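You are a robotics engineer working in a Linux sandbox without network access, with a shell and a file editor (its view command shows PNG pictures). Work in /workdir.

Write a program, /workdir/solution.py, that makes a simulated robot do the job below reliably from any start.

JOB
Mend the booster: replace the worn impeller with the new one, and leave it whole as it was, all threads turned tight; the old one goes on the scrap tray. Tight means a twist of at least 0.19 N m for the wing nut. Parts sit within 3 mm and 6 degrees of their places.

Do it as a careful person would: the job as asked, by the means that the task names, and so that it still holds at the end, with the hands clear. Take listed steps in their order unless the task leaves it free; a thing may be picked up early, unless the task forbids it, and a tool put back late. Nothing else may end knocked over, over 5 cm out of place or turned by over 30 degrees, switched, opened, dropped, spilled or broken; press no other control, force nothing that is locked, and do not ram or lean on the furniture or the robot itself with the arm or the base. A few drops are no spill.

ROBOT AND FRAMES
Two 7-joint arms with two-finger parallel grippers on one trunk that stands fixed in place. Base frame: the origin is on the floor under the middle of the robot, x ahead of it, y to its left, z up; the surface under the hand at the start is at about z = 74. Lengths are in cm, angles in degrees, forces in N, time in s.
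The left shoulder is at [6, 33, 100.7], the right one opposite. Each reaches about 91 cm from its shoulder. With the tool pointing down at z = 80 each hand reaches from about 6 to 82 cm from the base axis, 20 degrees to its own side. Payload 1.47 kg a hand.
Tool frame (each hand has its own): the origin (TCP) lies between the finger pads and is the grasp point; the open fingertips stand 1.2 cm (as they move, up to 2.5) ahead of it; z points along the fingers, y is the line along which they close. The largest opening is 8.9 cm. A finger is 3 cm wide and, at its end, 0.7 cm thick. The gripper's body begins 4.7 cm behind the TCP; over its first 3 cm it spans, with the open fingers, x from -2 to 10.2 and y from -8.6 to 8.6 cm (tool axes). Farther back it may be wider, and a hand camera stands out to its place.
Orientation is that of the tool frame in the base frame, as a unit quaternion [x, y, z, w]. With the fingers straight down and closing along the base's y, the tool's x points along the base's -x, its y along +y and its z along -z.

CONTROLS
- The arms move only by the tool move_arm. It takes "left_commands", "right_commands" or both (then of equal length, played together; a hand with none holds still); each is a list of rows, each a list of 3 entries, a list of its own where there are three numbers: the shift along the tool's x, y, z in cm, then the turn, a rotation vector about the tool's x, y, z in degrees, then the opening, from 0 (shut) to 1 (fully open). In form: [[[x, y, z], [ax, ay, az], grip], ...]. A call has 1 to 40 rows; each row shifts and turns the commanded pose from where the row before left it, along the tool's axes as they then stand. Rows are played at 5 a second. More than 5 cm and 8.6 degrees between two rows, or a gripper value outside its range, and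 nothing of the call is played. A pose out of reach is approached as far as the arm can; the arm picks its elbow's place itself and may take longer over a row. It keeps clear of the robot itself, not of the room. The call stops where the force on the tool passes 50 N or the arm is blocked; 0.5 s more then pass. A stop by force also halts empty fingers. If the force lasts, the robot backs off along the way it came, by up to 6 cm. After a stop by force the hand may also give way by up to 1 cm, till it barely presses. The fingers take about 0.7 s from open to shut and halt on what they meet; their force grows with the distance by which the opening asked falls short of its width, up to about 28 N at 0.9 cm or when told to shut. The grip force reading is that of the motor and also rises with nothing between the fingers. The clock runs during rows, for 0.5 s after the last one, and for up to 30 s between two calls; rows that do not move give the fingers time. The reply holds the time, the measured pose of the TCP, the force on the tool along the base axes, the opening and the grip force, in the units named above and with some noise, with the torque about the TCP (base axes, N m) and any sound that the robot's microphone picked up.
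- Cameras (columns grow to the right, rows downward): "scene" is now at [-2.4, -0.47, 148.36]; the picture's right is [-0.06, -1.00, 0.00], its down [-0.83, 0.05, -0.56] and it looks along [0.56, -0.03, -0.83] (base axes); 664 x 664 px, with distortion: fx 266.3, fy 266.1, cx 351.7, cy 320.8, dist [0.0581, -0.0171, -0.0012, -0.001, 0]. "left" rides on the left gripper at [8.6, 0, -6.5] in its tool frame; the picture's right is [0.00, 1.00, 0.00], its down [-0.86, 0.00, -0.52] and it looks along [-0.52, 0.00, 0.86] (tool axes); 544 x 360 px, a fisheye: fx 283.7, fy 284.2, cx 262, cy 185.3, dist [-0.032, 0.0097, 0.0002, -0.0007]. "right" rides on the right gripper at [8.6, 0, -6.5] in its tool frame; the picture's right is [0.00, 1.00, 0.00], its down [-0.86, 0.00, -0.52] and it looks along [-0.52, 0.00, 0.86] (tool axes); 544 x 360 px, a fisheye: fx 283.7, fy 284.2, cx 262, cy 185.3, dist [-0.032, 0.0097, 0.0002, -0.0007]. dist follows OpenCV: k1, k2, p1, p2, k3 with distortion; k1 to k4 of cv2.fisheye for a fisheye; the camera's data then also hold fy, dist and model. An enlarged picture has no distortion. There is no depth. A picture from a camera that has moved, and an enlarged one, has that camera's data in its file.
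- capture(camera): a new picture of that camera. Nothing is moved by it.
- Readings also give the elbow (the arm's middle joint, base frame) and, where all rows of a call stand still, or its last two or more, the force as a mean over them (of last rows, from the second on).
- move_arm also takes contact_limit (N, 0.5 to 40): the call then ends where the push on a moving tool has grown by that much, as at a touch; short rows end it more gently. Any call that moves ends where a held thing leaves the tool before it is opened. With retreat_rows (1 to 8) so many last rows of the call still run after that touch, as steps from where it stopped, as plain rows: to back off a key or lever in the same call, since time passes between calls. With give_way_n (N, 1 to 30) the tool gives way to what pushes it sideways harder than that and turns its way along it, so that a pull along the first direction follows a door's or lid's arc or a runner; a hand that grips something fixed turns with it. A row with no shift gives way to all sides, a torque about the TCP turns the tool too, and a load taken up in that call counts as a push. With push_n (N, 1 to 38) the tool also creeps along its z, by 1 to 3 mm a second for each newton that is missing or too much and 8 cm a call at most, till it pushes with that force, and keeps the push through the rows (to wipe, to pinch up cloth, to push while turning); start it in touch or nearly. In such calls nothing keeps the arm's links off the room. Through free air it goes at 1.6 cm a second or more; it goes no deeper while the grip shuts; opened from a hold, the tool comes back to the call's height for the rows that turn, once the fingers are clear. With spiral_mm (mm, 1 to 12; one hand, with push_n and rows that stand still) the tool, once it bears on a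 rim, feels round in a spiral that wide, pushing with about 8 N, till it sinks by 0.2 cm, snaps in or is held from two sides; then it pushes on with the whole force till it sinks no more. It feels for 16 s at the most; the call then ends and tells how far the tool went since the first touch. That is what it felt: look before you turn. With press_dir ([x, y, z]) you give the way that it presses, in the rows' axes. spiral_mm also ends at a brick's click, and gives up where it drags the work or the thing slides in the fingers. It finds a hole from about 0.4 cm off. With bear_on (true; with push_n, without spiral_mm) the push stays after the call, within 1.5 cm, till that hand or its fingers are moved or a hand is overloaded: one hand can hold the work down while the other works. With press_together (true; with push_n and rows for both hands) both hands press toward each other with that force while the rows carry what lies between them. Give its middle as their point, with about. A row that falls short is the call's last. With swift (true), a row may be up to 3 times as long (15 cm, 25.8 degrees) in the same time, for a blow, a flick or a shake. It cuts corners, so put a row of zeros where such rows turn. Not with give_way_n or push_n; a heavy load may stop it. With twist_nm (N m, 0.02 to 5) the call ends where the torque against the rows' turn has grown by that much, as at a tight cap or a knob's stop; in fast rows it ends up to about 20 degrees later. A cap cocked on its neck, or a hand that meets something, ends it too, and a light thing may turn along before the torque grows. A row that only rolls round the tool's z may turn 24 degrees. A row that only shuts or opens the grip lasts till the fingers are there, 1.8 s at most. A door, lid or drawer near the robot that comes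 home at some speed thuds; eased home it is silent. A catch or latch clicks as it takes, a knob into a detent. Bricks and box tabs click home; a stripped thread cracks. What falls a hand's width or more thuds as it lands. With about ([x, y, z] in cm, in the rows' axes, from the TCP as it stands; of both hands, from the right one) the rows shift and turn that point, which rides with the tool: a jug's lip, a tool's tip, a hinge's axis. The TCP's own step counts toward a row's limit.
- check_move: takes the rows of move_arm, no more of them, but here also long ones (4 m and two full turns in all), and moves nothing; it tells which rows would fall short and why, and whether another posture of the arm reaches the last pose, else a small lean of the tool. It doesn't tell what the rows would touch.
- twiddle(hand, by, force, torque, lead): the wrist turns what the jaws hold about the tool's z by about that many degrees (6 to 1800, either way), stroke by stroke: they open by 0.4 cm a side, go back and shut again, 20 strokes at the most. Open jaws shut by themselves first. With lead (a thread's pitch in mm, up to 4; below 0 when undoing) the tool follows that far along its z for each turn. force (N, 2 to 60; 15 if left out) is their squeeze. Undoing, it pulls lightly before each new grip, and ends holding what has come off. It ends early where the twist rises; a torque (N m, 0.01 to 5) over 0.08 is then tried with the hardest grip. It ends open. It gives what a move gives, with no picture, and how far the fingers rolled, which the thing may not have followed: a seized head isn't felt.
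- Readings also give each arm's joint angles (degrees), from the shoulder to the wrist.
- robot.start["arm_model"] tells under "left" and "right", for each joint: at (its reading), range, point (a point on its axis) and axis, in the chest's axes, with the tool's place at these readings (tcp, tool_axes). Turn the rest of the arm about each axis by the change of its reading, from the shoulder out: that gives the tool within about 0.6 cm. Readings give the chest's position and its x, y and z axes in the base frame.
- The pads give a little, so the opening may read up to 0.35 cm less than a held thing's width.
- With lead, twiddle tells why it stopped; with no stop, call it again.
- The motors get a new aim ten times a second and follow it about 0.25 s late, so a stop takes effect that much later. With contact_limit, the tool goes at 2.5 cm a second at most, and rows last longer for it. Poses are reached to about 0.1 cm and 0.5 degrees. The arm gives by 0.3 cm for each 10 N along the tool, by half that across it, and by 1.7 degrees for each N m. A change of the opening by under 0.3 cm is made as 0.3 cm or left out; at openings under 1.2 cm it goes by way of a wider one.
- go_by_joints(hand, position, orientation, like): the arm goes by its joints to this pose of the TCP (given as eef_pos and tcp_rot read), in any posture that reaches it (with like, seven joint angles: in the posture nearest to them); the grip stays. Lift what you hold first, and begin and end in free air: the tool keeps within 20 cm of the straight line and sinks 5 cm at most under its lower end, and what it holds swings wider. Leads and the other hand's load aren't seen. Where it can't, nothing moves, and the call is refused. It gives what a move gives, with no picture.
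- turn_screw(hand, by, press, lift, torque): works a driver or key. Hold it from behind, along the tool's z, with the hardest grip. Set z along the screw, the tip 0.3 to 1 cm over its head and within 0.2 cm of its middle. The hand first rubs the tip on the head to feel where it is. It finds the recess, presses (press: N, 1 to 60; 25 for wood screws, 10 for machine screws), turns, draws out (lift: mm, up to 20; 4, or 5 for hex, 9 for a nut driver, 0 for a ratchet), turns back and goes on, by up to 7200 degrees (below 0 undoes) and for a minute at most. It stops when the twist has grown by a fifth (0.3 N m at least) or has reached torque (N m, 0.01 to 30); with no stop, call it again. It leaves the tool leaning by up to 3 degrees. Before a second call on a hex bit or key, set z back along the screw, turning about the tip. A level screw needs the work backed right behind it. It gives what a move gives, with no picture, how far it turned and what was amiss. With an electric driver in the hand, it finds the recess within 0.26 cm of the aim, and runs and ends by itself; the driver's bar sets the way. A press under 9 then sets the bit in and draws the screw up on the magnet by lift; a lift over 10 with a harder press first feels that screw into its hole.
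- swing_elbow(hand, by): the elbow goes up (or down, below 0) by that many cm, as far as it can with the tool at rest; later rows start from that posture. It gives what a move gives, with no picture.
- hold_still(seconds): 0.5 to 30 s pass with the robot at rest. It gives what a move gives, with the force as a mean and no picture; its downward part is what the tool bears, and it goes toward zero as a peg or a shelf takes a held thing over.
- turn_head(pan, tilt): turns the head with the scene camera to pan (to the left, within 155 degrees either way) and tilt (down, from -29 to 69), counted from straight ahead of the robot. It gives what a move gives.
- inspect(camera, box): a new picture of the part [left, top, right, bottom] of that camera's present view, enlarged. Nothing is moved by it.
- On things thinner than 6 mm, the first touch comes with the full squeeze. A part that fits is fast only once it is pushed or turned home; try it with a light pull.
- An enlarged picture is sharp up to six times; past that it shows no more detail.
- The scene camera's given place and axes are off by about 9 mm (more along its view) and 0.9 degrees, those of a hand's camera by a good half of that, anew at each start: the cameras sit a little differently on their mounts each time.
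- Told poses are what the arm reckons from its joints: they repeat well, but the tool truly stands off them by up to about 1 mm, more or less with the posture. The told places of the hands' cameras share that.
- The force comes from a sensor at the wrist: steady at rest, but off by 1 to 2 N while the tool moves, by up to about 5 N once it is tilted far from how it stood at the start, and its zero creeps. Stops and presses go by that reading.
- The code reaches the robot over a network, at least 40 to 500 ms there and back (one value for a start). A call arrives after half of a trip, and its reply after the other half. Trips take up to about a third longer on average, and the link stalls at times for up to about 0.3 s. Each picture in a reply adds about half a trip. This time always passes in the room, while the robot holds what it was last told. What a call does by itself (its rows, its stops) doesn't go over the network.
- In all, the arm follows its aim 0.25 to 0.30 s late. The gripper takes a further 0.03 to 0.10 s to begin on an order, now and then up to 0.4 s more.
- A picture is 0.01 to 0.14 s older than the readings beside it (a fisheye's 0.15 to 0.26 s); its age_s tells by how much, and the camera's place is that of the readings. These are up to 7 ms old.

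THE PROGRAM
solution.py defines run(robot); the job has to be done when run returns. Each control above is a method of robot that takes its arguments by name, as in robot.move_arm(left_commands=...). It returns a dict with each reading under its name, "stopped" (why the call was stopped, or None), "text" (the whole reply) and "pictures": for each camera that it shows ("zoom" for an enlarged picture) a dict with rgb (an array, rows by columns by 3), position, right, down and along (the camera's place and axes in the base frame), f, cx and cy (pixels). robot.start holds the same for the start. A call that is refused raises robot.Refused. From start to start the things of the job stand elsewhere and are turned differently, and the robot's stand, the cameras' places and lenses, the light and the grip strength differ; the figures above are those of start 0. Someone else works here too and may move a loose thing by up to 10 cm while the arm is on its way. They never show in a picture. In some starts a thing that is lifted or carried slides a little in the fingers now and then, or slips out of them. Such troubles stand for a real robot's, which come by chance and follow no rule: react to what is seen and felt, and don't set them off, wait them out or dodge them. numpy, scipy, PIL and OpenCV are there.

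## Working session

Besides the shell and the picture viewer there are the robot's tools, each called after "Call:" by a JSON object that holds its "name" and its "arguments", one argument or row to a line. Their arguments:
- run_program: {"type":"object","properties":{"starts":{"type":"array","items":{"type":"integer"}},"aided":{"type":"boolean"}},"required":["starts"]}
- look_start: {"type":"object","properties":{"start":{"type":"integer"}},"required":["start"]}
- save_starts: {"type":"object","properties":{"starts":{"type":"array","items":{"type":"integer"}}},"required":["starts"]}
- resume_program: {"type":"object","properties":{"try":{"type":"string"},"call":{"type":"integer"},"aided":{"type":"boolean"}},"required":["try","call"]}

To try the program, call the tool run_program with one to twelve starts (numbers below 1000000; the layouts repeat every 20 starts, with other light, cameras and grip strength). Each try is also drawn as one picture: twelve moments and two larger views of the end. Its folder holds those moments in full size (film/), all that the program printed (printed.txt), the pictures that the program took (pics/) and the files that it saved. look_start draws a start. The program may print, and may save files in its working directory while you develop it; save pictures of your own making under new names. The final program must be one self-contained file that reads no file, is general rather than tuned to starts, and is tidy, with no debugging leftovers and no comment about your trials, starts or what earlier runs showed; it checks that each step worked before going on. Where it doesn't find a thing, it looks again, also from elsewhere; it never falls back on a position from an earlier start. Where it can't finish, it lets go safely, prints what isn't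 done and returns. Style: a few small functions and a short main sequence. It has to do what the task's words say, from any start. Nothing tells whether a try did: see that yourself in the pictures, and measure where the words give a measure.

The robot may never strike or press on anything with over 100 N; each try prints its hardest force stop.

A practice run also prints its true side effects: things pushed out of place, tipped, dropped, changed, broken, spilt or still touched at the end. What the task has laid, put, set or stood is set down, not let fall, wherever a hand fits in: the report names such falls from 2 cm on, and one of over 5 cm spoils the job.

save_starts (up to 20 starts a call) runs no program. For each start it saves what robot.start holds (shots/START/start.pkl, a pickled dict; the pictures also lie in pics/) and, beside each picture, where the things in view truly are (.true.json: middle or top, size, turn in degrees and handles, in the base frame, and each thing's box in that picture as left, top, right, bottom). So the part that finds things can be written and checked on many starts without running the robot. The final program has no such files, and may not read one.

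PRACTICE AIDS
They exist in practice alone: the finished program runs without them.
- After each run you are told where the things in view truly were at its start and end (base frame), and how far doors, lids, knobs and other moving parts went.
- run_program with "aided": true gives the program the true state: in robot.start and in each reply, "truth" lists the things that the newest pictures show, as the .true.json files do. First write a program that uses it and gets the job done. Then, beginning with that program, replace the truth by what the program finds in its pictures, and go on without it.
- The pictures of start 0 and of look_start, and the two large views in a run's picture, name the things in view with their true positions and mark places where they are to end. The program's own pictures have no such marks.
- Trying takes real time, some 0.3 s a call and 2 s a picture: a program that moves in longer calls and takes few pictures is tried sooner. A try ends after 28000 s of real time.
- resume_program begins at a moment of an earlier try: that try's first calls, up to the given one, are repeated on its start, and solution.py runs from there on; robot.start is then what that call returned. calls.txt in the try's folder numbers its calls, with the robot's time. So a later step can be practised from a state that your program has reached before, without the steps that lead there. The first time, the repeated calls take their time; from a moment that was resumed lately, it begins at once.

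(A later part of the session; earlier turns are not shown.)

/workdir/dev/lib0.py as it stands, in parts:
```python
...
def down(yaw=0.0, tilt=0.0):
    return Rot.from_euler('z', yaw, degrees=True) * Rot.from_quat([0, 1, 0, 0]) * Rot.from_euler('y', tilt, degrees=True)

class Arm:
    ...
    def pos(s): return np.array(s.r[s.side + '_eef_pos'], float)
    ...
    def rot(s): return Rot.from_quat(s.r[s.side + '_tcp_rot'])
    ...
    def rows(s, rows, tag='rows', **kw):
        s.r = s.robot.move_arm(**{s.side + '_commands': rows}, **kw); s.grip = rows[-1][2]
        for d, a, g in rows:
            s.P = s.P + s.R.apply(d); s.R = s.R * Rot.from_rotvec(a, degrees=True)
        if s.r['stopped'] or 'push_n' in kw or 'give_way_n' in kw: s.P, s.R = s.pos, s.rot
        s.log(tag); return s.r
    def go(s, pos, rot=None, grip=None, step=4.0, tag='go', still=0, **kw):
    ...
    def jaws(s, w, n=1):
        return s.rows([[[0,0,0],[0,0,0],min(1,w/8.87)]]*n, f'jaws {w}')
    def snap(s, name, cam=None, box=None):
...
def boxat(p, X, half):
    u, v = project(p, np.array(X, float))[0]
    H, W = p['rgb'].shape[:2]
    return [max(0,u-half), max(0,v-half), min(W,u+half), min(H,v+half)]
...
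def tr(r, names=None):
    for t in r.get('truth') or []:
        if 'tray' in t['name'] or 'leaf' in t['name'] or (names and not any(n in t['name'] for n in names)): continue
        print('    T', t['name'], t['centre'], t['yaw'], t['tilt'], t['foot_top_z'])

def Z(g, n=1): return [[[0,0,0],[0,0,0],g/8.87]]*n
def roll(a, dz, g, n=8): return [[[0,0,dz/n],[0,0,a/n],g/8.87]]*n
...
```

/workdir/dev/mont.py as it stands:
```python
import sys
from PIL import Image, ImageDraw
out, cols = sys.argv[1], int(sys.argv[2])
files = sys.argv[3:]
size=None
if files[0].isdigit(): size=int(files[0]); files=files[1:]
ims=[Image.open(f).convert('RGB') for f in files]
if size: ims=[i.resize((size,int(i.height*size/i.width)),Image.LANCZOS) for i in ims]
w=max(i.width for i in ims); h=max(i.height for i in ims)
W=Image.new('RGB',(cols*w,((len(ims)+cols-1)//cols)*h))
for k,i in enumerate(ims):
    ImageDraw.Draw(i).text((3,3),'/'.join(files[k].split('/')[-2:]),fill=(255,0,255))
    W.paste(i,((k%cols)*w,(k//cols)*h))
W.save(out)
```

View /workdir/pics/m.png

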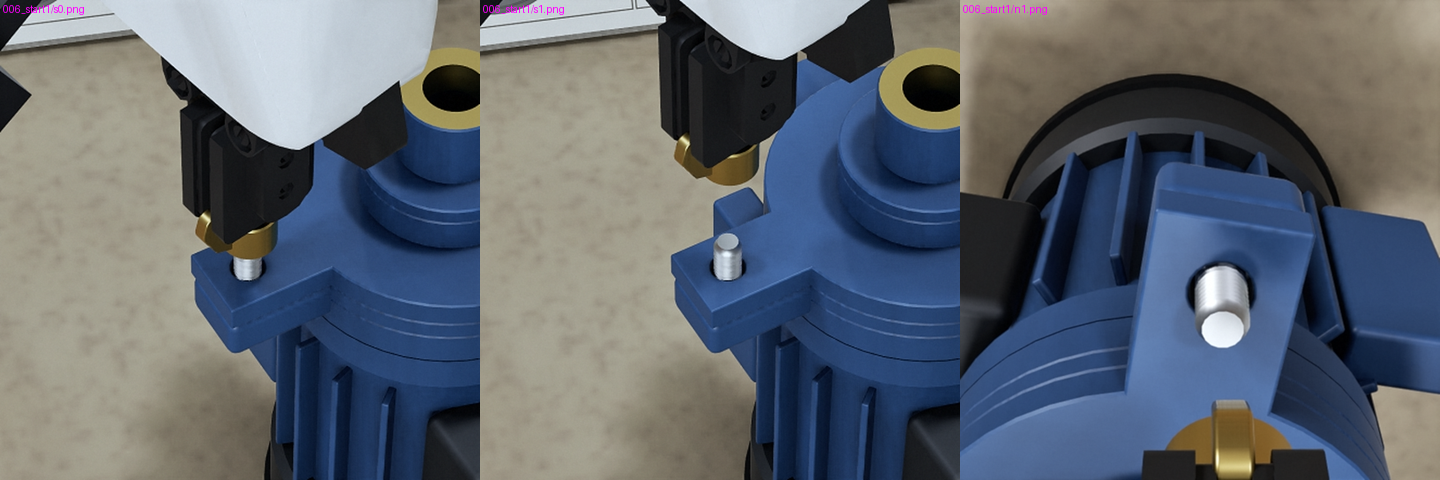

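```bash
cd /workdir
cat >> dev/lib0.py <<'EOF'
def unscrew(A, N, yaw):
    log=A.log; A.log=lambda t:None
    A.go(N+[0,0,97], down(yaw), grip=2.0/8.87)
    A.go(N+[0,0,93.15], down(yaw), contact_limit=5)
    A.rows(Z(0)+roll(-(-60-yaw),-0.035,0)+Z(4.6)+roll(180,0,4.6))
    for k in range(24):
        A.rows(Z(0)+roll(-180,-0.0625,0))
        if k>=9:
            A.rows(roll(0,-0.2,0,1)+Z(0,3), 'pull')
            if A.r['right_mean force'][2]>-1.2: break
            A.rows(roll(0,0.2,0,1))
        A.rows(Z(0,1)+Z(4.6)+roll(180,0,4.6), 'back')
    A.log=log; A.log(f'free {k}')
def put(A, xy, z, w, zt=99):
    A.go([A.P[0],A.P[1],zt]); A.go([*xy,zt]); A.go([*xy,z+0.7]); A.go([*xy,z-0.5], step=0.15, contact_limit=2.5); A.jaws(w); A.go([*xy,z+8])
EOF
cat > dev/e6.py <<'EOF'
def views(A, name, X, half, z, specs=((-160,0),(-160,6),(-70,3),(-250,3))):
    X=np.array(X,float)
    for k,(yaw,off) in enumerate(specs):
        R = down(yaw); log=A.log; A.log=lambda t:None
        A.go(np.array([X[0],X[1],z])-R.apply([off,0,0]), R, still=1); A.log=log
        p=dict(A.cam); 
        p['position']=A.pos+A.rot.apply([8.6,0,-6.5]); p['right']=A.rot.apply([0,1,0]); p['down']=A.rot.apply([-.8565,0,-.5161]); p['along']=A.rot.apply([-.5161,0,.8565])
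        A.snap(f'{name}{k}', box=boxat(p,X,half))
def run(robot):
    A = Arm(robot, 'right'); A.grip=0
    L = Arm(robot, 'left'); L.go([30,40,115])
    A.cam,_=A.snap('c'); sp,_=A.snap('sc','scene')
    C = np.array([47.15,-15.7,0.]); u = np.array([np.cos(np.radians(-70)), np.sin(np.radians(-70)), 0])
    put(A,(33,-28),78.0,2.5); tr(A.r,['nut'])
    unscrew(A, C+6.6*u, -160) if A.go([33,-28,98]) else 0
    put(A,(33,-35),77.9,2.5); tr(A.r,['nut'])
    views(A,'nut',[33,-35,75],45,84,((-60,0),(-150,3)))
    A.go([33,-35,99]); A.go(C+[0,0,98], down(-160), grip=4.5/8.87)
    A.go(C+[0,0,92], step=0.3, contact_limit=2.5, tag='touch cover'); A.go(C+[0,0,A.pos[2]+0.5]); A.jaws(0)
    A.snap('cov0'); A.go(A.P+[0,0,3], step=0.3, contact_limit=25, still=3); _,r=A.snap('cov1'); A.snap('covs','scene',boxat(sp,C+[0,0,91],40)); tr(r)
    put(A,(36,3),79.5,4.5,101); A.go([36,3,101]); tr(A.r)
    views(A,'dif',C+[0,0,89.5],80,97)
    A.go(C+[0,0,97], down(-160), grip=5.5/8.87); _,r=A.snap('dif_full'); print(r['truth'])
EOF
cat dev/lib0.py dev/e6.py > solution.py
```

```text
(no output)
```

Call:
{"name": "resume_program", "arguments": {
  "try": "006_start1",
  "call": 44,
  "aided": true
}}

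```text
start 1: the program ran to its end; ended at 306 s after 77 calls; force stops 0; side effects: none; picture: runs/007_start1/film.png
truly, at the start (base frame, cm): booster pump middle [47.3, -15.7, 82.2], turned -70.0 degrees; new impeller middle [44.7, -46.0, 75.6], turned -66.0 degrees; casing cover middle [47.1, -15.7, 90.8], turned -70.0 degrees; wing nut middle [44.9, -9.5, 90.3], turned -70.0 degrees; wing nut middle [49.4, -21.9, 90.3], turned -70.0 degrees; scrap tray middle [41.5, 19.4, 75.1], turned 126.0 degrees
truly, at the end (base frame, cm): booster pump middle [47.3, -15.7, 82.2], turned -70.0 degrees; new impeller middle [44.7, -46.0, 75.6], turned -66.0 degrees; diffuser middle [47.2, -15.8, 89.0], turned -70.0 degrees; casing cover middle [36.0, 3.1, 76.3], turned -70.0 degrees; wing nut middle [33.0, -28.0, 75.0], turned 30.0 degrees; wing nut middle [33.0, -35.0, 75.0], turned 30.0 degrees; worn impeller middle [47.2, -15.8, 88.0], turned -70.0 degrees; scrap tray middle [41.5, 19.4, 75.1], turned 126.0 degrees; pump leaflet middle [78.9, -20.3, 87.3], turned -90.0 degrees; spares tray middle [44.7, -46.0, 74.7], turned -66.0 degrees
 lies on the row's line, as far along as the tool got"]
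[283.8] jaws 4.5: pos [36.0, 3.16, 79.3] e [-0.04, 0.04, 0.05] yaw -159.9 F [0.09, 0.2, -0.45] T [-0.05, 0.03, 0.0] w 4.48 gf 0.0 J7 46.9 []
[285.4] go->[36.   3.  87.5]: pos [35.91, 3.05, 87.5] e [-0.09, 0.05, 0.0] yaw -159.9 F [0.2, -0.7, 0.0] T [0.11, 0.03, -0.01] w 4.48 gf 0.1 J7 37.2 []
[287.1] go->[ 36   3 101]: pos [35.93, 3.05, 101.07] e [-0.07, 0.05, 0.07] yaw -159.9 F [0.0, -0.3, 0.0] T [0.04, -0.01, 0.0] w 4.48 gf 0.0 J7 28.4 []
    T booster pump [47.3, -15.7, 82.2] -70.0 0 [74.0, 90.4]
    T new impeller [44.7, -46.0, 75.6] -66.0 0 [74.4, 76.8]
    T diffuser [47.2, -15.8, 89.0] -70.0 0 [87.9, 90.1]
    T casing cover [36.0, 3.1, 76.3] -70.0 0 [74.0, 78.6]
    T wing nut [33.0, -28.0, 75.0] 30.0 0 [74.0, 76.1]
    T wing nut [33.0, -35.0, 75.0] 30.0 0 [74.0, 76.1]
[305.6] go->[ 47.15 -15.7   97.  ]: pos [46.54, -13.92, 96.9] e [-0.61, 1.78, -0.1] yaw 75.7 F [-0.1, 0.0, 0.2] T [0.01, -0.02, -0.01] w 5.49 gf 0.1 J7 -175.3 ['right hand out of reach, approached as far as the arm can: row 1 (row 1: joint 7 at its end (1 is at the shoulder); short by 0.2 cm and 7.0 degrees)']
[{'name': 'booster pump', 'centre': [47.3, -15.7, 82.2], 'size': [15.6, 13.6, 16.4], 'yaw': -70.0, 'tilt': 0, 'foot_top_z': [74.0, 90.4]}, {'name': 'new impeller', 'centre': [44.7, -46.0, 75.6], 'size': [5.5, 5.5, 2.4], 'yaw': -66.0, 'tilt': 0, 'foot_top_z': [74.4, 76.8]}, {'name': 'diffuser', 'centre': [47.2, -15.8, 89.0], 'size': [7.2, 7.2, 2.2], 'yaw': -70.0, 'tilt': 0, 'foot_top_z': [87.9, 90.1]}, {'name': 'casing cover', 'centre': [36.0, 3.1, 76.3], 'size': [15.6, 9.4, 4.6], 'yaw': -70.0, 'tilt': 0, 'foot_top_z': [74.0, 78.6]}, {'name': 'wing nut', 'centre': [33.0, -28.0, 75.0], 'size': [1.6, 3.6, 2.1], 'yaw': 30.0, 'tilt': 0, 'foot_top_z': [74.0, 76.1]}, {'name': 'wing nut', 'centre': [33.0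, -35.0, 75.0], 'size': [1.6, 3.6, 2.1], 'yaw': 30.0, 'tilt': 0, 'foot_top_z': [74.0, 76.1]}, {'name': 'worn impeller', 'centre': [47.2, -15.8, 88.0], 'size': [5.5, 5.5, 2.4], 'yaw': -70.0, 'tilt': 0, 'foot_top_z': [86.8, 89.2]}, {'name': 'scrap tray', 'centre': [41.5, 19.4, 75.1], 'size': [15.0, 13.0, 2.2], 'yaw': 126.0, 'tilt': 0, 'foot_top_z': [74.0, 76.2]}, {'name': 'pump leaflet', 'centre': [78.9, -20.3, 87.3], 'size': [42.0, 19.3, 26.5], 'yaw': -90.0, 'tilt': 0, 'foot_top_z': [74.0, 100.5]}, {'name': 'spares tray', 'centre': [44.7, -46.0, 74.7], 'size': [13.0, 11.0, 1.4], 'yaw': -66.0, 'tilt': 0, 'foot_top_z': [74.0, 75.4]}]
```

```bash
cd /workdir; R=$(ls -d runs/* | tail -1); grep -E 'T (w|c|d|b)|touch|jaws|free|stopped' $R/printed.txt | cut -c1-230; grep -A1 -m1 'jaws 0' $R/printed.txt; tail -1 $R/calls.txt; python3 dev/mont.py pics/m.png 4 480 $R/{nut0,nut1,cov0,cov1,covs,dif0,dif1,dif_full}.png
```

```text
[137.8] go->[ 33.  -28.   77.5]: pos [32.94, -27.97, 78.09] e [0.0, 0.0, 0.0] yaw -59.9 F [-0.6, -0.2, 0.4] T [0.03, -0.08, 0.0] w 0.38 gf 25.6 J7 -107.7 ["stopped in row 7 (right hand): the force on the tool changed by as much as
[139.2] jaws 2.5: pos [32.97, -27.96, 78.07] e [0.03, 0.01, -0.02] yaw -59.9 F [-0.16, -0.1, 0.09] T [0.02, -0.02, 0.0] w 2.48 gf 0.1 J7 -107.8 []
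    T wing nut [33.0, -28.0, 75.0] 30.0 0 [74.0, 76.1]
    T wing nut [49.3, -21.9, 90.3] -70.0 0 [89.3, 91.4]
[238.5] free 11: pos [49.42, -21.92, 94.17] e [0.01, -0.02, 0.04] yaw -60.4 F [-0.11, 0.36, 0.06] T [-0.05, -0.03, 0.0] w 0.38 gf 26.4 J7 -105.5 []
[246.8] go->[ 33.  -35.   77.4]: pos [33.01, -34.98, 77.91] e [0.0, 0.0, 0.0] yaw -60.4 F [0.0, 0.1, 0.3] T [-0.01, 0.0, 0.0] w 0.38 gf 26.0 J7 -120.3 ["stopped in row 7 (right hand): the force on the tool changed by as much as wa
[248.2] jaws 2.5: pos [33.0, -34.98, 77.91] e [-0.01, 0.0, 0.0] yaw -60.4 F [-0.18, 0.21, 0.5] T [-0.03, -0.03, 0.0] w 2.48 gf 0.1 J7 -120.3 []
    T wing nut [33.0, -28.0, 75.0] 30.0 0 [74.0, 76.1]
    T wing nut [33.0, -35.0, 75.0] 30.0 0 [74.0, 76.1]
[265.1] touch cover->[ 47.15 -15.7   92.  ]: pos [47.02, -15.71, 93.24] e [0.0, 0.0, 0.0] yaw -159.6 F [-0.5, -0.3, 1.2] T [0.0, -0.03, 0.01] w 4.48 gf 0.0 J7 1.0 ["stopped in row 18 (right hand): the force on the tool changed by 
[268.4] jaws 0: pos [47.15, -15.63, 93.75] e [0.0, 0.07, 0.01] yaw -159.6 F [0.04, 0.04, 0.57] T [-0.06, -0.05, -0.03] w 3.18 gf 27.6 J7 1.1 []
    T booster pump [47.3, -15.7, 82.2] -70.0 0 [74.0, 90.4]
    T casing cover [47.1, -15.7, 93.8] -70.0 0 [91.4, 96.1]
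    T wing nut [33.0, -28.0, 75.0] 30.0 0 [74.0, 76.1]
    T wing nut [33.0, -35.0, 75.0] 30.0 0 [74.0, 76.1]
[282.4] go->[36.  3. 79.]: pos [36.04, 3.12, 79.25] e [0.0, 0.0, 0.0] yaw -159.9 F [-0.3, -0.3, -2.0] T [-0.16, -0.04, -0.06] w 3.18 gf 27.9 J7 46.9 ["stopped in row 8 (right hand): the force on the tool changed by as much as was 
[283.8] jaws 4.5: pos [36.0, 3.16, 79.3] e [-0.04, 0.04, 0.05] yaw -159.9 F [0.09, 0.2, -0.45] T [-0.05, 0.03, 0.0] w 4.48 gf 0.0 J7 46.9 []
    T booster pump [47.3, -15.7, 82.2] -70.0 0 [74.0, 90.4]
    T diffuser [47.2, -15.8, 89.0] -70.0 0 [87.9, 90.1]
    T casing cover [36.0, 3.1, 76.3] -70.0 0 [74.0, 78.6]
    T wing nut [33.0, -28.0, 75.0] 30.0 0 [74.0, 76.1]
    T wing nut [33.0, -35.0, 75.0] 30.0 0 [74.0, 76.1]
[268.4] jaws 0: pos [47.15, -15.63, 93.75] e [0.0, 0.07, 0.01] yaw -159.6 F [0.04, 0.04, 0.57] T [-0.06, -0.05, -0.03] w 3.18 gf 27.6 J7 1.1 []
[272.6] go->[ 47.15 -15.7   96.74]: pos [47.16, -15.66, 96.72] e [0.01, 0.04, -0.02] yaw -159.6 F [-0.27, 0.19, -4.31] T [-0.04, -0.04, 0.0] w 3.18 gf 27.8 J7 0.1 []
121 306.1 s capture
```

View /workdir/pics/m.png

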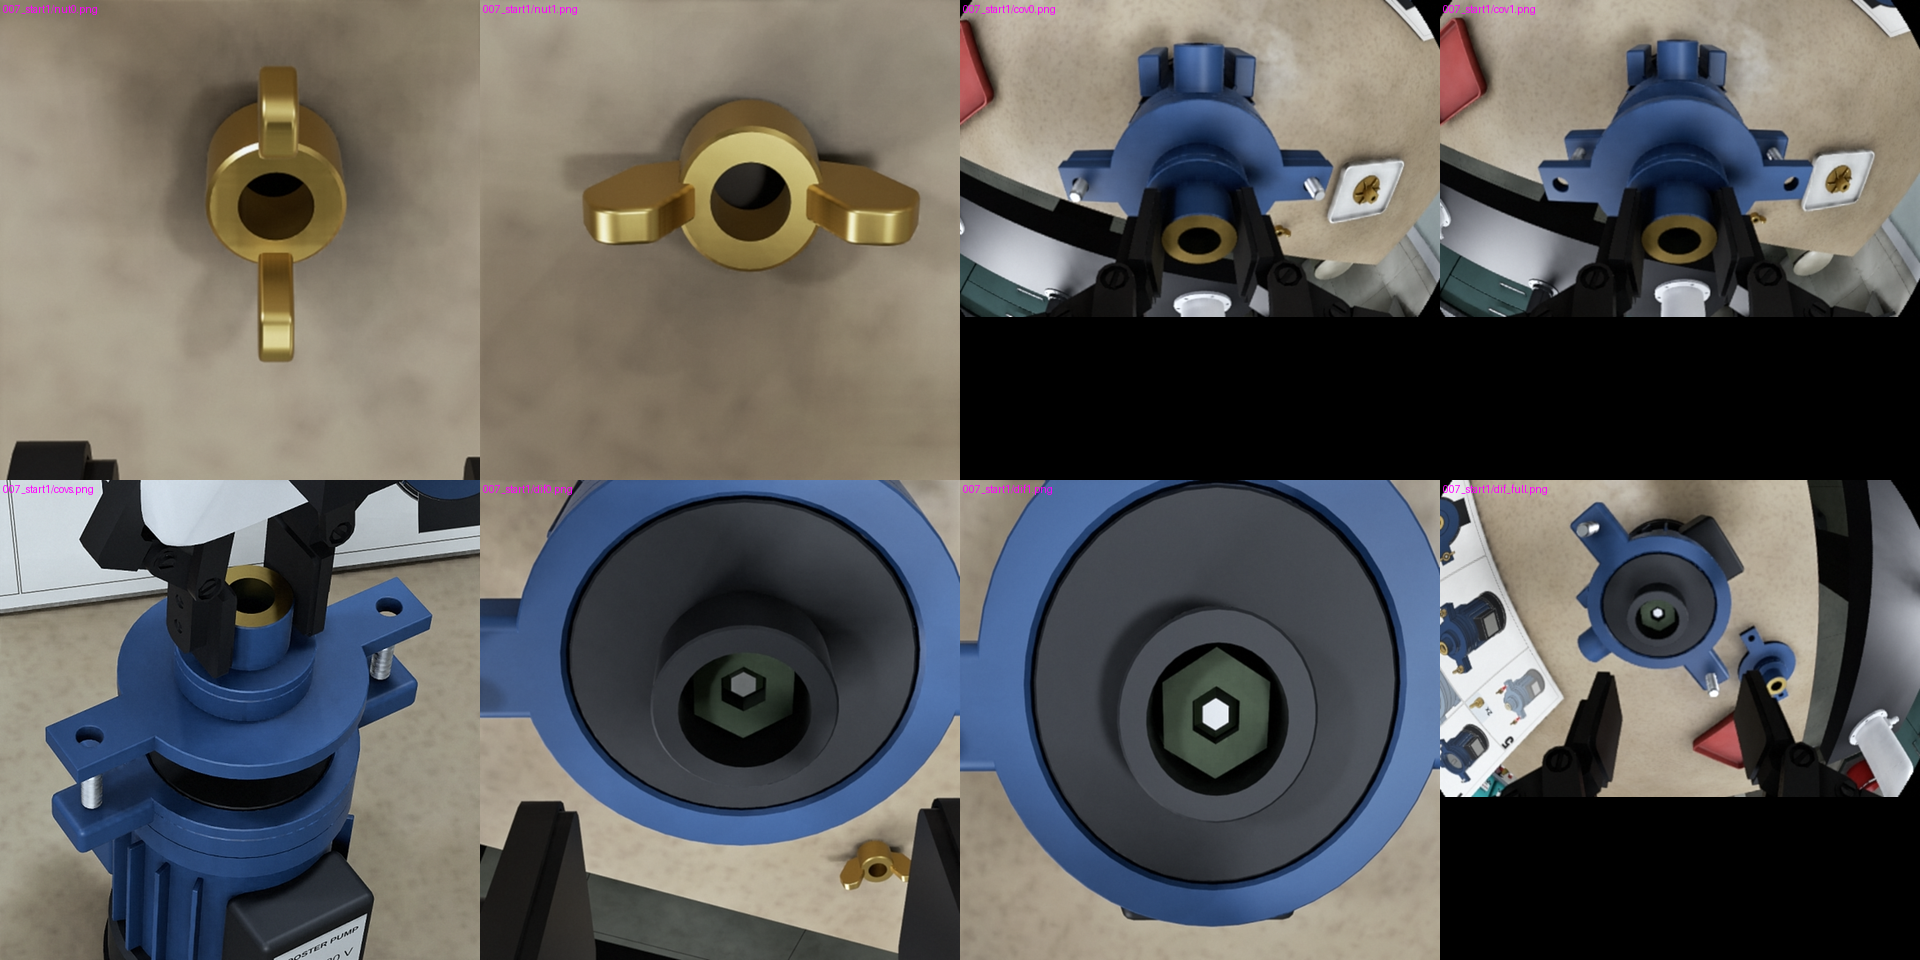

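```bash
cd /workdir; grep -m1 -o '"stopped in.*' runs/007_start1/printed.txt
cat > dev/e7.py <<'EOF'
def views(A, name, X, half, z, specs=((-160,0),(-160,7),(-70,3),(-160,3))):
    X=np.array(X,float)
    for k,(yaw,off) in enumerate(specs):
        R = down(yaw); log=A.log; A.log=lambda t:None
        A.go(np.array([X[0],X[1],z])-R.apply([off,0,0]), R, still=1); A.log=log
        p=dict(A.cam); 
        p['position']=A.pos+A.rot.apply([8.6,0,-6.5]); p['right']=A.rot.apply([0,1,0]); p['down']=A.rot.apply([-.8565,0,-.5161]); p['along']=A.rot.apply([-.5161,0,.8565])
        A.snap(f'{name}{k}', box=boxat(p,X,half))
def run(robot):
    A = Arm(robot, 'right')
    A.rows(roll(235,0,5.0,10))
    A.cam,_=A.snap('c'); sp,_=A.snap('sc','scene')
    C = np.array([47.15,-15.73,0.])
    A.go(C+[0,0,95], down(-160), grip=4.4/8.87)
    A.go(C+[0,0,89], step=0.2, contact_limit=2.5, tag='touch dif'); A.go(C+[0,0,A.pos[2]+0.4]); A.jaws(0)
    A.snap('d0'); A.go(A.P+[0,0,4], step=0.3, contact_limit=25, still=3, tag='lift'); _,r=A.snap('d1'); A.snap('ds','scene',boxat(sp,C+[0,0,91],40)); tr(r,['dif','worn'])
    put(A,(50,5),77.3,4.5,101); A.go([50,5,101]); tr(A.r,['dif'])
    views(A,'imp',C+[0,0,88.5],90,97)
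    A.go(C+[0,0,95], down(-160), grip=2.8/8.87)
    A.go(C+[0,0,88], step=0.2, contact_limit=2.5, tag='touch imp'); A.go(C+[0,0,A.pos[2]+0.3]); A.jaws(0)
    A.snap('i0',box=[162,100,362,300]); A.go(A.P+[0,0,0.3], step=0.1, contact_limit=25, still=3, tag='lift');  A.go(A.P+[0,0,4], step=0.3, contact_limit=25, still=3, tag='lift'); _,r=A.snap('i1',box=[162,100,362,300]); A.snap('is','scene',boxat(sp,C+[0,0,91],40)); tr(r,['pump','worn'])
    put(A,(41.5,19.4),78.0,3,101); A.go([41.5,19.4,101]); tr(A.r,['worn']); A.jaws(8)
    views(A,'sh',C+[0,0,88.5],90,97)
EOF
cat dev/lib0.py dev/e7.py > solution.py
```

```text
"stopped in row 7 (right hand): the force on the tool changed by as much as was asked; the commanded pose now lies on the row's line, as far along as the tool got"]
```

Call:
{"name": "resume_program", "arguments": {
  "try": "007_start1",
  "call": 121,
  "aided": true
}}

```text
start 1: the program ran to its end; ended at 406 s after 51 calls; force stops 0; side effects: none; picture: runs/008_start1/film.png
truly, at the start (base frame, cm): booster pump middle [47.3, -15.7, 82.2], turned -70.0 degrees; new impeller middle [44.7, -46.0, 75.6], turned -66.0 degrees; casing cover middle [47.1, -15.7, 90.8], turned -70.0 degrees; wing nut middle [44.9, -9.5, 90.3], turned -70.0 degrees; wing nut middle [49.4, -21.9, 90.3], turned -70.0 degrees; scrap tray middle [41.5, 19.4, 75.1], turned 126.0 degrees
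truly, at the end (base frame, cm): booster pump middle [47.4, -15.7, 82.2], turned -70.0 degrees; new impeller middle [44.7, -46.0, 75.6], turned -66.0 degrees; diffuser middle [50.0, 5.0, 75.1], turned -70.0 degrees; casing cover middle [36.0, 3.1, 76.3], turned -70.0 degrees; wing nut middle [33.0, -28.0, 75.0], turned 30.0 degrees; wing nut middle [33.0, -35.0, 75.0], turned 30.0 degrees; worn impeller middle [41.5, 19.3, 75.6], turned -70.0 degrees; scrap tray middle [41.5, 19.4, 75.1], turned 126.0 degrees; spares tray middle [44.7, -46.0, 74.7], turned -66.0 degrees; pump leaflet middle [78.9, -20.3, 87.3], turned -90.0 degrees
 [-0.01, 0.0, -0.08] yaw -160.2 F [-0.3, 0.4, 0.5] T [-0.06, -0.04, 0.0] w 2.8 gf 0.0 J7 53.7 []
[361.4] touch imp->[ 47.15 -15.73  88.  ]: pos [47.1, -15.67, 89.99] e [0.0, 0.0, 0.0] yaw -160.2 F [-0.4, 0.1, 1.4] T [-0.05, -0.02, -0.01] w 2.8 gf 0.1 J7 53.9 ["stopped in row 27 (right hand): the force on the tool changed by as much as was asked; the commanded pose now lies on the row's line, as far along as the tool got"]
[362.5] go->[ 47.15 -15.73  90.29]: pos [47.18, -15.79, 90.34] e [0.03, -0.06, 0.05] yaw -160.2 F [-0.2, 0.2, 0.6] T [-0.04, -0.04, 0.0] w 2.8 gf 0.2 J7 53.7 []
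[364.0] jaws 0: pos [47.14, -15.75, 90.31] e [-0.01, -0.02, 0.02] yaw -160.2 F [-0.33, 1.36, 0.6] T [0.01, -0.02, 0.0] w 1.99 gf 28.1 J7 53.7 []
[366.9] lift->[ 47.15 -15.73  90.59]: pos [47.14, -15.75, 90.31] e [-0.01, -0.02, -0.28] yaw -160.2 F [0.15, 1.34, -6.98] T [-0.01, -0.03, 0.02] w 1.99 gf 28.1 J7 53.7 []
[371.3] lift->[ 47.15 -15.73  94.59]: pos [47.16, -15.73, 94.65] e [0.01, 0.0, 0.06] yaw -160.2 F [-0.34, -0.06, -0.73] T [0.02, -0.07, 0.0] w 1.99 gf 27.7 J7 53.4 []
    T booster pump [47.4, -15.7, 82.2] -70.0 0 [74.0, 90.4]
    T worn impeller [47.2, -15.7, 92.3] -70.0 0 [91.1, 93.5]
[374.0] go->[ 47.15 -15.73 101.  ]: pos [47.18, -15.8, 101.09] e [0.03, -0.07, 0.09] yaw -160.2 F [-0.4, 0.3, -0.7] T [-0.04, -0.06, 0.0] w 1.99 gf 27.9 J7 52.6 []
[379.1] go->[ 41.5  19.4 101. ]: pos [41.49, 19.37, 101.24] e [-0.01, -0.03, 0.24] yaw -160.2 F [-0.2, 0.2, -0.6] T [-0.01, -0.03, 0.01] w 1.99 gf 27.3 J7 25.7 []
[381.5] go->[41.5 19.4 78.7]: pos [41.36, 19.37, 78.84] e [-0.14, -0.03, 0.14] yaw -160.2 F [-0.3, -0.2, -0.6] T [0.03, -0.04, -0.01] w 1.99 gf 28.1 J7 19.9 []
[384.0] go->[41.5 19.4 77.5]: pos [41.49, 19.41, 77.93] e [-0.01, 0.01, 0.43] yaw -160.2 F [-0.5, 0.9, 1.8] T [-0.03, -0.06, 0.0] w 1.99 gf 27.9 J7 19.7 []
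[386.6] jaws 3: pos [41.47, 19.36, 77.8] e [-0.03, -0.04, 0.3] yaw -160.2 F [-0.12, 0.32, 0.37] T [-0.02, -0.03, 0.0] w 2.97 gf 0.0 J7 19.7 []
[388.2] go->[41.5 19.4 86. ]: pos [41.39, 19.38, 86.14] e [-0.11, -0.02, 0.14] yaw -160.2 F [0.0, 0.1, 0.4] T [-0.01, -0.01, -0.01] w 2.97 gf 0.1 J7 22.3 []
[390.0] go->[ 41.5  19.4 101. ]: pos [41.45, 19.3, 101.03] e [-0.05, -0.1, 0.03] yaw -160.2 F [-0.4, 0.0, -0.1] T [-0.01, -0.06, -0.01] w 2.97 gf 0.0 J7 25.7 []
    T worn impeller [41.5, 19.3, 75.6] -70.0 0 [74.4, 76.8]
[391.5] jaws 8: pos [41.45, 19.36, 101.19] e [-0.05, -0.04, 0.19] yaw -160.2 F [-0.23, -0.17, 0.5] T [0.01, -0.03, 0.0] w 7.94 gf 0.0 J7 25.7 []
```

```bash
cd /workdir; R=$(ls -d runs/* | tail -1); grep -E 'T (w|c|d|b)|touch|jaws|lift|stopped' $R/printed.txt | cut -c1-160; tail -1 $R/calls.txt; python3 dev/mont.py pics/m.png 4 480 $R/{d1,ds,imp0,i0,i1,is,sh0,sh1}.png
```

```text
[317.8] touch dif->[ 47.15 -15.73  89.  ]: pos [47.15, -15.74, 90.84] e [0.0, 0.0, 0.0] yaw -159.9 F [-0.2, 0.0, 0.9] T [-0.01, 0.02, -0.01] w 4.38 gf 0.0 J7 53
[320.3] jaws 0: pos [47.17, -15.73, 91.24] e [0.02, 0.0, -0.0] yaw -160.0 F [-0.6, 0.04, 0.49] T [0.0, -0.08, 0.0] w 3.6 gf 27.2 J7 53.5 []
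[325.4] lift->[ 47.15 -15.73  95.24]: pos [47.13, -15.73, 95.34] e [-0.02, 0.0, 0.1] yaw -160.0 F [-0.11, 0.06, 0.11] T [-0.02, -0.02, -0.01] w 3.6 gf 27.9 J7 5
    T diffuser [47.1, -15.7, 93.1] -70.0 0 [92.0, 94.2]
    T worn impeller [47.2, -15.8, 88.0] -70.0 0 [86.8, 89.2]
[334.9] go->[50.   5.  76.8]: pos [49.98, 5.01, 77.37] e [0.0, 0.0, 0.0] yaw -159.9 F [-0.4, 0.3, 1.0] T [-0.06, -0.09, 0.0] w 3.6 gf 28.2 J7 60.7 ["stopped in 
[336.3] jaws 4.5: pos [49.98, 5.02, 77.37] e [0.0, 0.01, 0.0] yaw -159.9 F [-0.39, 0.48, 0.63] T [-0.07, -0.07, 0.0] w 4.48 gf 0.1 J7 60.7 []
    T diffuser [50.0, 5.0, 75.1] -70.0 0 [74.0, 76.2]
[361.4] touch imp->[ 47.15 -15.73  88.  ]: pos [47.1, -15.67, 89.99] e [0.0, 0.0, 0.0] yaw -160.2 F [-0.4, 0.1, 1.4] T [-0.05, -0.02, -0.01] w 2.8 gf 0.1 J7 53.
[364.0] jaws 0: pos [47.14, -15.75, 90.31] e [-0.01, -0.02, 0.02] yaw -160.2 F [-0.33, 1.36, 0.6] T [0.01, -0.02, 0.0] w 1.99 gf 28.1 J7 53.7 []
[366.9] lift->[ 47.15 -15.73  90.59]: pos [47.14, -15.75, 90.31] e [-0.01, -0.02, -0.28] yaw -160.2 F [0.15, 1.34, -6.98] T [-0.01, -0.03, 0.02] w 1.99 gf 28.1 
[371.3] lift->[ 47.15 -15.73  94.59]: pos [47.16, -15.73, 94.65] e [0.01, 0.0, 0.06] yaw -160.2 F [-0.34, -0.06, -0.73] T [0.02, -0.07, 0.0] w 1.99 gf 27.7 J7 5
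    T booster pump [47.4, -15.7, 82.2] -70.0 0 [74.0, 90.4]
    T worn impeller [47.2, -15.7, 92.3] -70.0 0 [91.1, 93.5]
[386.6] jaws 3: pos [41.47, 19.36, 77.8] e [-0.03, -0.04, 0.3] yaw -160.2 F [-0.12, 0.32, 0.37] T [-0.02, -0.03, 0.0] w 2.97 gf 0.0 J7 19.7 []
    T worn impeller [41.5, 19.3, 75.6] -70.0 0 [74.4, 76.8]
[391.5] jaws 8: pos [41.45, 19.36, 101.19] e [-0.05, -0.04, 0.19] yaw -160.2 F [-0.23, -0.17, 0.5] T [0.01, -0.03, 0.0] w 7.94 gf 0.0 J7 25.7 []
172 405.9 s inspect
```

View /workdir/pics/m.png

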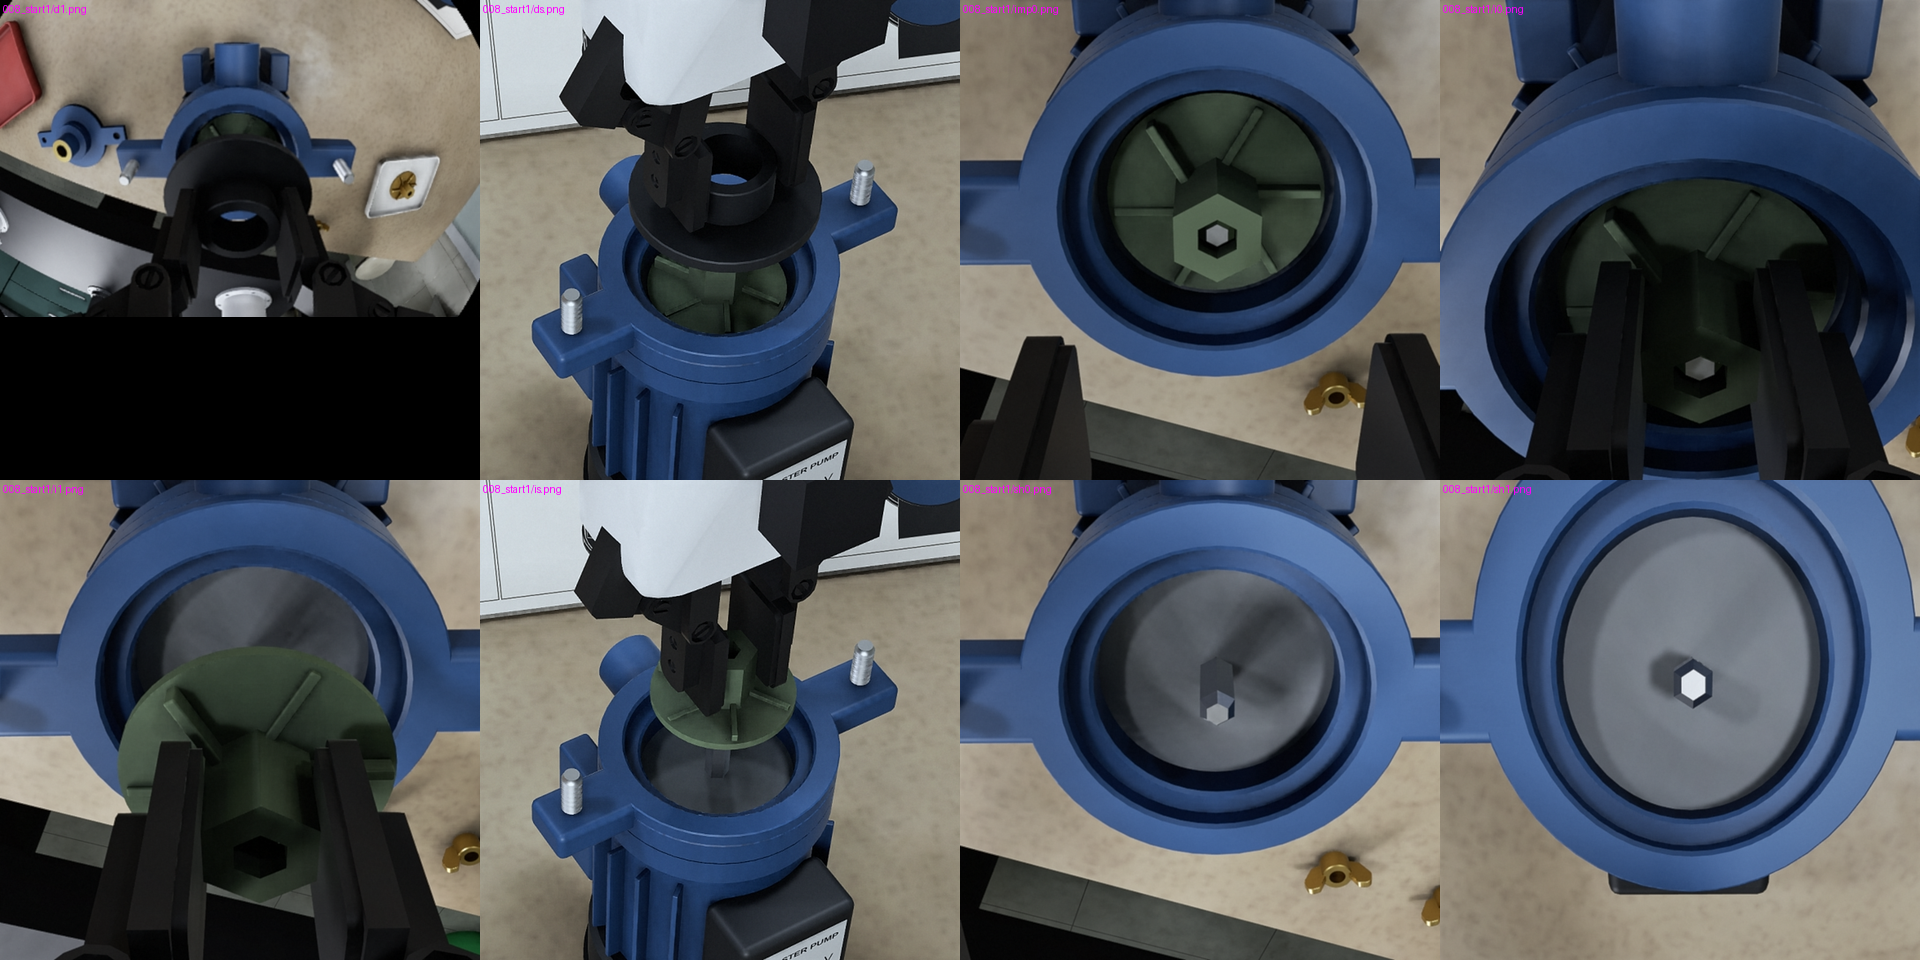

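```bash
cd /workdir
cat > dev/e8.py <<'EOF'
def quiet(A, f):
    log=A.log; A.log=lambda t:None; f(); A.log=log
def pick(A, xy, z, yaw, w):
    def f():
        A.go([A.P[0],A.P[1],101]); A.go([*xy,101], down(yaw), grip=w/8.87); A.go([*xy,z+3]); A.go([*xy,z], contact_limit=4); A.jaws(0); A.go([*xy,101])
    quiet(A,f); A.log('picked')
def run(robot):
    A = Arm(robot, 'right')
    sp,_=A.snap('sc','scene')
    C = np.array([47.17,-15.73,0.]); u = np.array([np.cos(np.radians(-70)), np.sin(np.radians(-70)), 0])
    pick(A,(44.7,-46),77.9,-156,3.2)
    A.go(C+[0,0,101], down(-160)); A.go(C+[0,0,93.2], still=3); A.snap('i1',box=[162,100,362,300]); tr(A.r,['new'])
    for z in [92.4,92,91.5,91.2,91,90.8,90.6,90.4,90.2,90.0,89.8,89.6]:
        A.go(C+[0,0,z], step=0.2, still=2, contact_limit=15); tr(A.r,['new'])
    A.go(C+[0,0,A.pos[2]],still=2); A.go(C+[0,0,A.pos[2]+0.15],still=2); A.go(C+[0,0,A.pos[2]-0.3],still=2); A.go(C+[0,0,A.pos[2]],still=2)
    A.jaws(2.8); tr(A.r,['new'])
    pick(A,(50,5),77.35,-160,4.6); A.go(C+[0,0,101]); A.go(C+[0,0,92.5])
    for z in [91.8,91.5,91.3,91.1,90.9]:
        A.go(C+[0,0,z], step=0.2, still=2, contact_limit=15); tr(A.r,['dif'])
    A.go(C+[0,0,A.pos[2]],still=2); A.jaws(4.4)
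    pick(A,(36,3.12),79.25,-160,4.6); A.go(C+[0,0,101]); A.go(C+[0,0,96.3])
    for z in [95.5,95,94.2,93.9,93.7,93.5,93.3]:
        A.go(C+[0,0,z], step=0.2, still=2, contact_limit=15); tr(A.r,['cover'])
    A.go(C+[0,0,A.pos[2]],still=2); A.jaws(4.4)
    N=C-6.6*u
    pick(A,(33,-28),77.9,-60,2); A.go(N+[0,0,101], down(-150));  A.go(N+[0,0,95], down(-240))
    for z in [94.4,94.2,94.0,93.9]:
        A.go(N+[0,0,z], step=0.2, still=2, contact_limit=15); tr(A.r,['nut'])
    A.snap('s0','scene',boxat(sp,N+[0,0,92],30))
EOF
cat dev/lib0.py dev/e8.py > solution.py
```

```text
(no output)
```

Call:
{"name": "resume_program", "arguments": {
  "try": "008_start1",
  "call": 172,
  "aided": true
}}

```text
start 1: the program ran to its end; ended at 540 s after 72 calls; force stops 0; side effects: bp nut0 is still touched; picture: runs/009_start1/film.png
truly, at the start (base frame, cm): booster pump middle [47.3, -15.7, 82.2], turned -70.0 degrees; new impeller middle [44.7, -46.0, 75.6], turned -66.0 degrees; casing cover middle [47.1, -15.7, 90.8], turned -70.0 degrees; wing nut middle [44.9, -9.5, 90.3], turned -70.0 degrees; wing nut middle [49.4, -21.9, 90.3], turned -70.0 degrees; scrap tray middle [41.5, 19.4, 75.1], turned 126.0 degrees
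truly, at the end (base frame, cm): booster pump middle [47.4, -15.7, 82.2], turned -70.0 degrees; new impeller middle [47.2, -15.7, 88.3], turned -70.0 degrees; diffuser middle [47.1, -15.7, 89.1], turned -71.0 degrees; casing cover middle [47.2, -15.7, 90.8], turned -71.0 degrees; wing nut middle [44.9, -9.5, 91.1], turned -150.0 degrees; wing nut middle [33.0, -35.0, 75.0], turned 30.0 degrees; worn impeller middle [41.5, 19.3, 75.6], turned -70.0 degrees; scrap tray middle [41.5, 19.4, 75.1], turned 126.0 degrees; pump leaflet middle [78.9, -20.3, 87.3], turned -90.0 degrees; spares tray middle [44.7, -46.0, 74.7], turned -66.0 degrees
3.7 ]: pos [47.19, -15.72, 93.85] e [0.02, 0.01, 0.15] yaw -160.1 F [-0.93, 0.09, -1.59] T [-0.01, -0.13, -0.01] w 3.18 gf 27.8 J7 8.3 []
    T casing cover [47.2, -15.8, 90.8] -70.0 0 [88.5, 93.2]
[507.6] go->[ 47.17 -15.73  93.5 ]: pos [47.2, -15.71, 93.83] e [0.03, 0.02, 0.33] yaw -160.1 F [-0.94, -0.17, 2.53] T [-0.06, -0.05, 0.0] w 3.18 gf 28.2 J7 8.0 []
    T casing cover [47.2, -15.8, 90.8] -70.0 0 [88.5, 93.2]
[509.4] go->[ 47.17 -15.73  93.3 ]: pos [47.2, -15.71, 93.82] e [0.03, 0.02, 0.52] yaw -160.1 F [-0.7, -1.03, 7.62] T [-0.09, -0.03, 0.0] w 3.18 gf 28.6 J7 8.2 []
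    T casing cover [47.2, -15.7, 90.8] -70.0 0 [88.5, 93.1]
[511.0] go->[ 47.17 -15.73  93.82]: pos [47.18, -15.73, 93.85] e [0.01, 0.0, 0.03] yaw -160.1 F [-0.19, 0.18, -3.26] T [-0.04, -0.04, -0.01] w 3.18 gf 28.1 J7 8.2 []
[512.4] jaws 4.4: pos [47.21, -15.71, 93.93] e [0.04, 0.02, 0.11] yaw -160.1 F [-0.23, 0.18, -0.61] T [-0.05, -0.03, 0.0] w 4.38 gf 0.0 J7 8.1 []
[525.5] picked: pos [32.93, -27.88, 101.1] e [-0.07, 0.12, 0.1] yaw -60.0 F [-0.3, 0.1, 0.1] T [-0.01, -0.04, -0.01] w 0.38 gf 25.6 J7 -64.4 []
[528.9] go->[ 44.91  -9.53 101.  ]: pos [45.05, -9.49, 101.1] e [0.14, 0.04, 0.1] yaw -150.3 F [0.2, -0.1, 0.1] T [0.0, 0.0, 0.0] w 0.38 gf 25.7 J7 7.4 []
[532.2] go->[44.91 -9.53 95.  ]: pos [44.86, -9.48, 95.04] e [-0.05, 0.05, 0.04] yaw 120.1 F [0.0, 0.0, 0.0] T [0.0, 0.0, 0.0] w 0.38 gf 25.6 J7 92.8 []
[534.2] go->[44.91 -9.53 94.4 ]: pos [44.93, -9.47, 94.49] e [0.02, 0.06, 0.09] yaw 119.7 F [-0.19, 0.5, 0.25] T [-0.06, -0.03, 0.0] w 0.38 gf 26.2 J7 92.8 []
    T wing nut [44.8, -9.4, 91.6] -150.0 1 [90.5, 92.6]
    T wing nut [33.0, -35.0, 75.0] 30.0 0 [74.0, 76.1]
[536.0] go->[44.91 -9.53 94.2 ]: pos [44.92, -9.46, 94.27] e [0.01, 0.07, 0.07] yaw 119.7 F [-0.3, -0.17, 0.36] T [0.02, -0.08, -0.01] w 0.38 gf 25.7 J7 92.6 []
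    T wing nut [44.9, -9.4, 91.3] -150.0 1 [90.3, 92.4]
    T wing nut [33.0, -35.0, 75.0] 30.0 0 [74.0, 76.1]
[537.8] go->[44.91 -9.53 94.  ]: pos [44.95, -9.57, 94.01] e [0.04, -0.04, 0.01] yaw 119.6 F [0.76, -1.31, -0.22] T [-0.08, -0.09, -0.02] w 0.38 gf 25.6 J7 92.6 []
    T wing nut [44.9, -9.5, 91.1] -150.0 0 [90.0, 92.1]
    T wing nut [33.0, -35.0, 75.0] 30.0 0 [74.0, 76.1]
[539.3] go->[44.91 -9.53 93.9 ]: pos [44.95, -9.57, 94.01] e [0.04, -0.04, 0.11] yaw 119.6 F [1.14, -2.01, 0.34] T [-0.11, -0.11, -0.01] w 0.38 gf 26.0 J7 92.6 []
    T wing nut [44.9, -9.5, 91.1] -150.0 0 [90.0, 92.1]
    T wing nut [33.0, -35.0, 75.0] 30.0 0 [74.0, 76.1]
```

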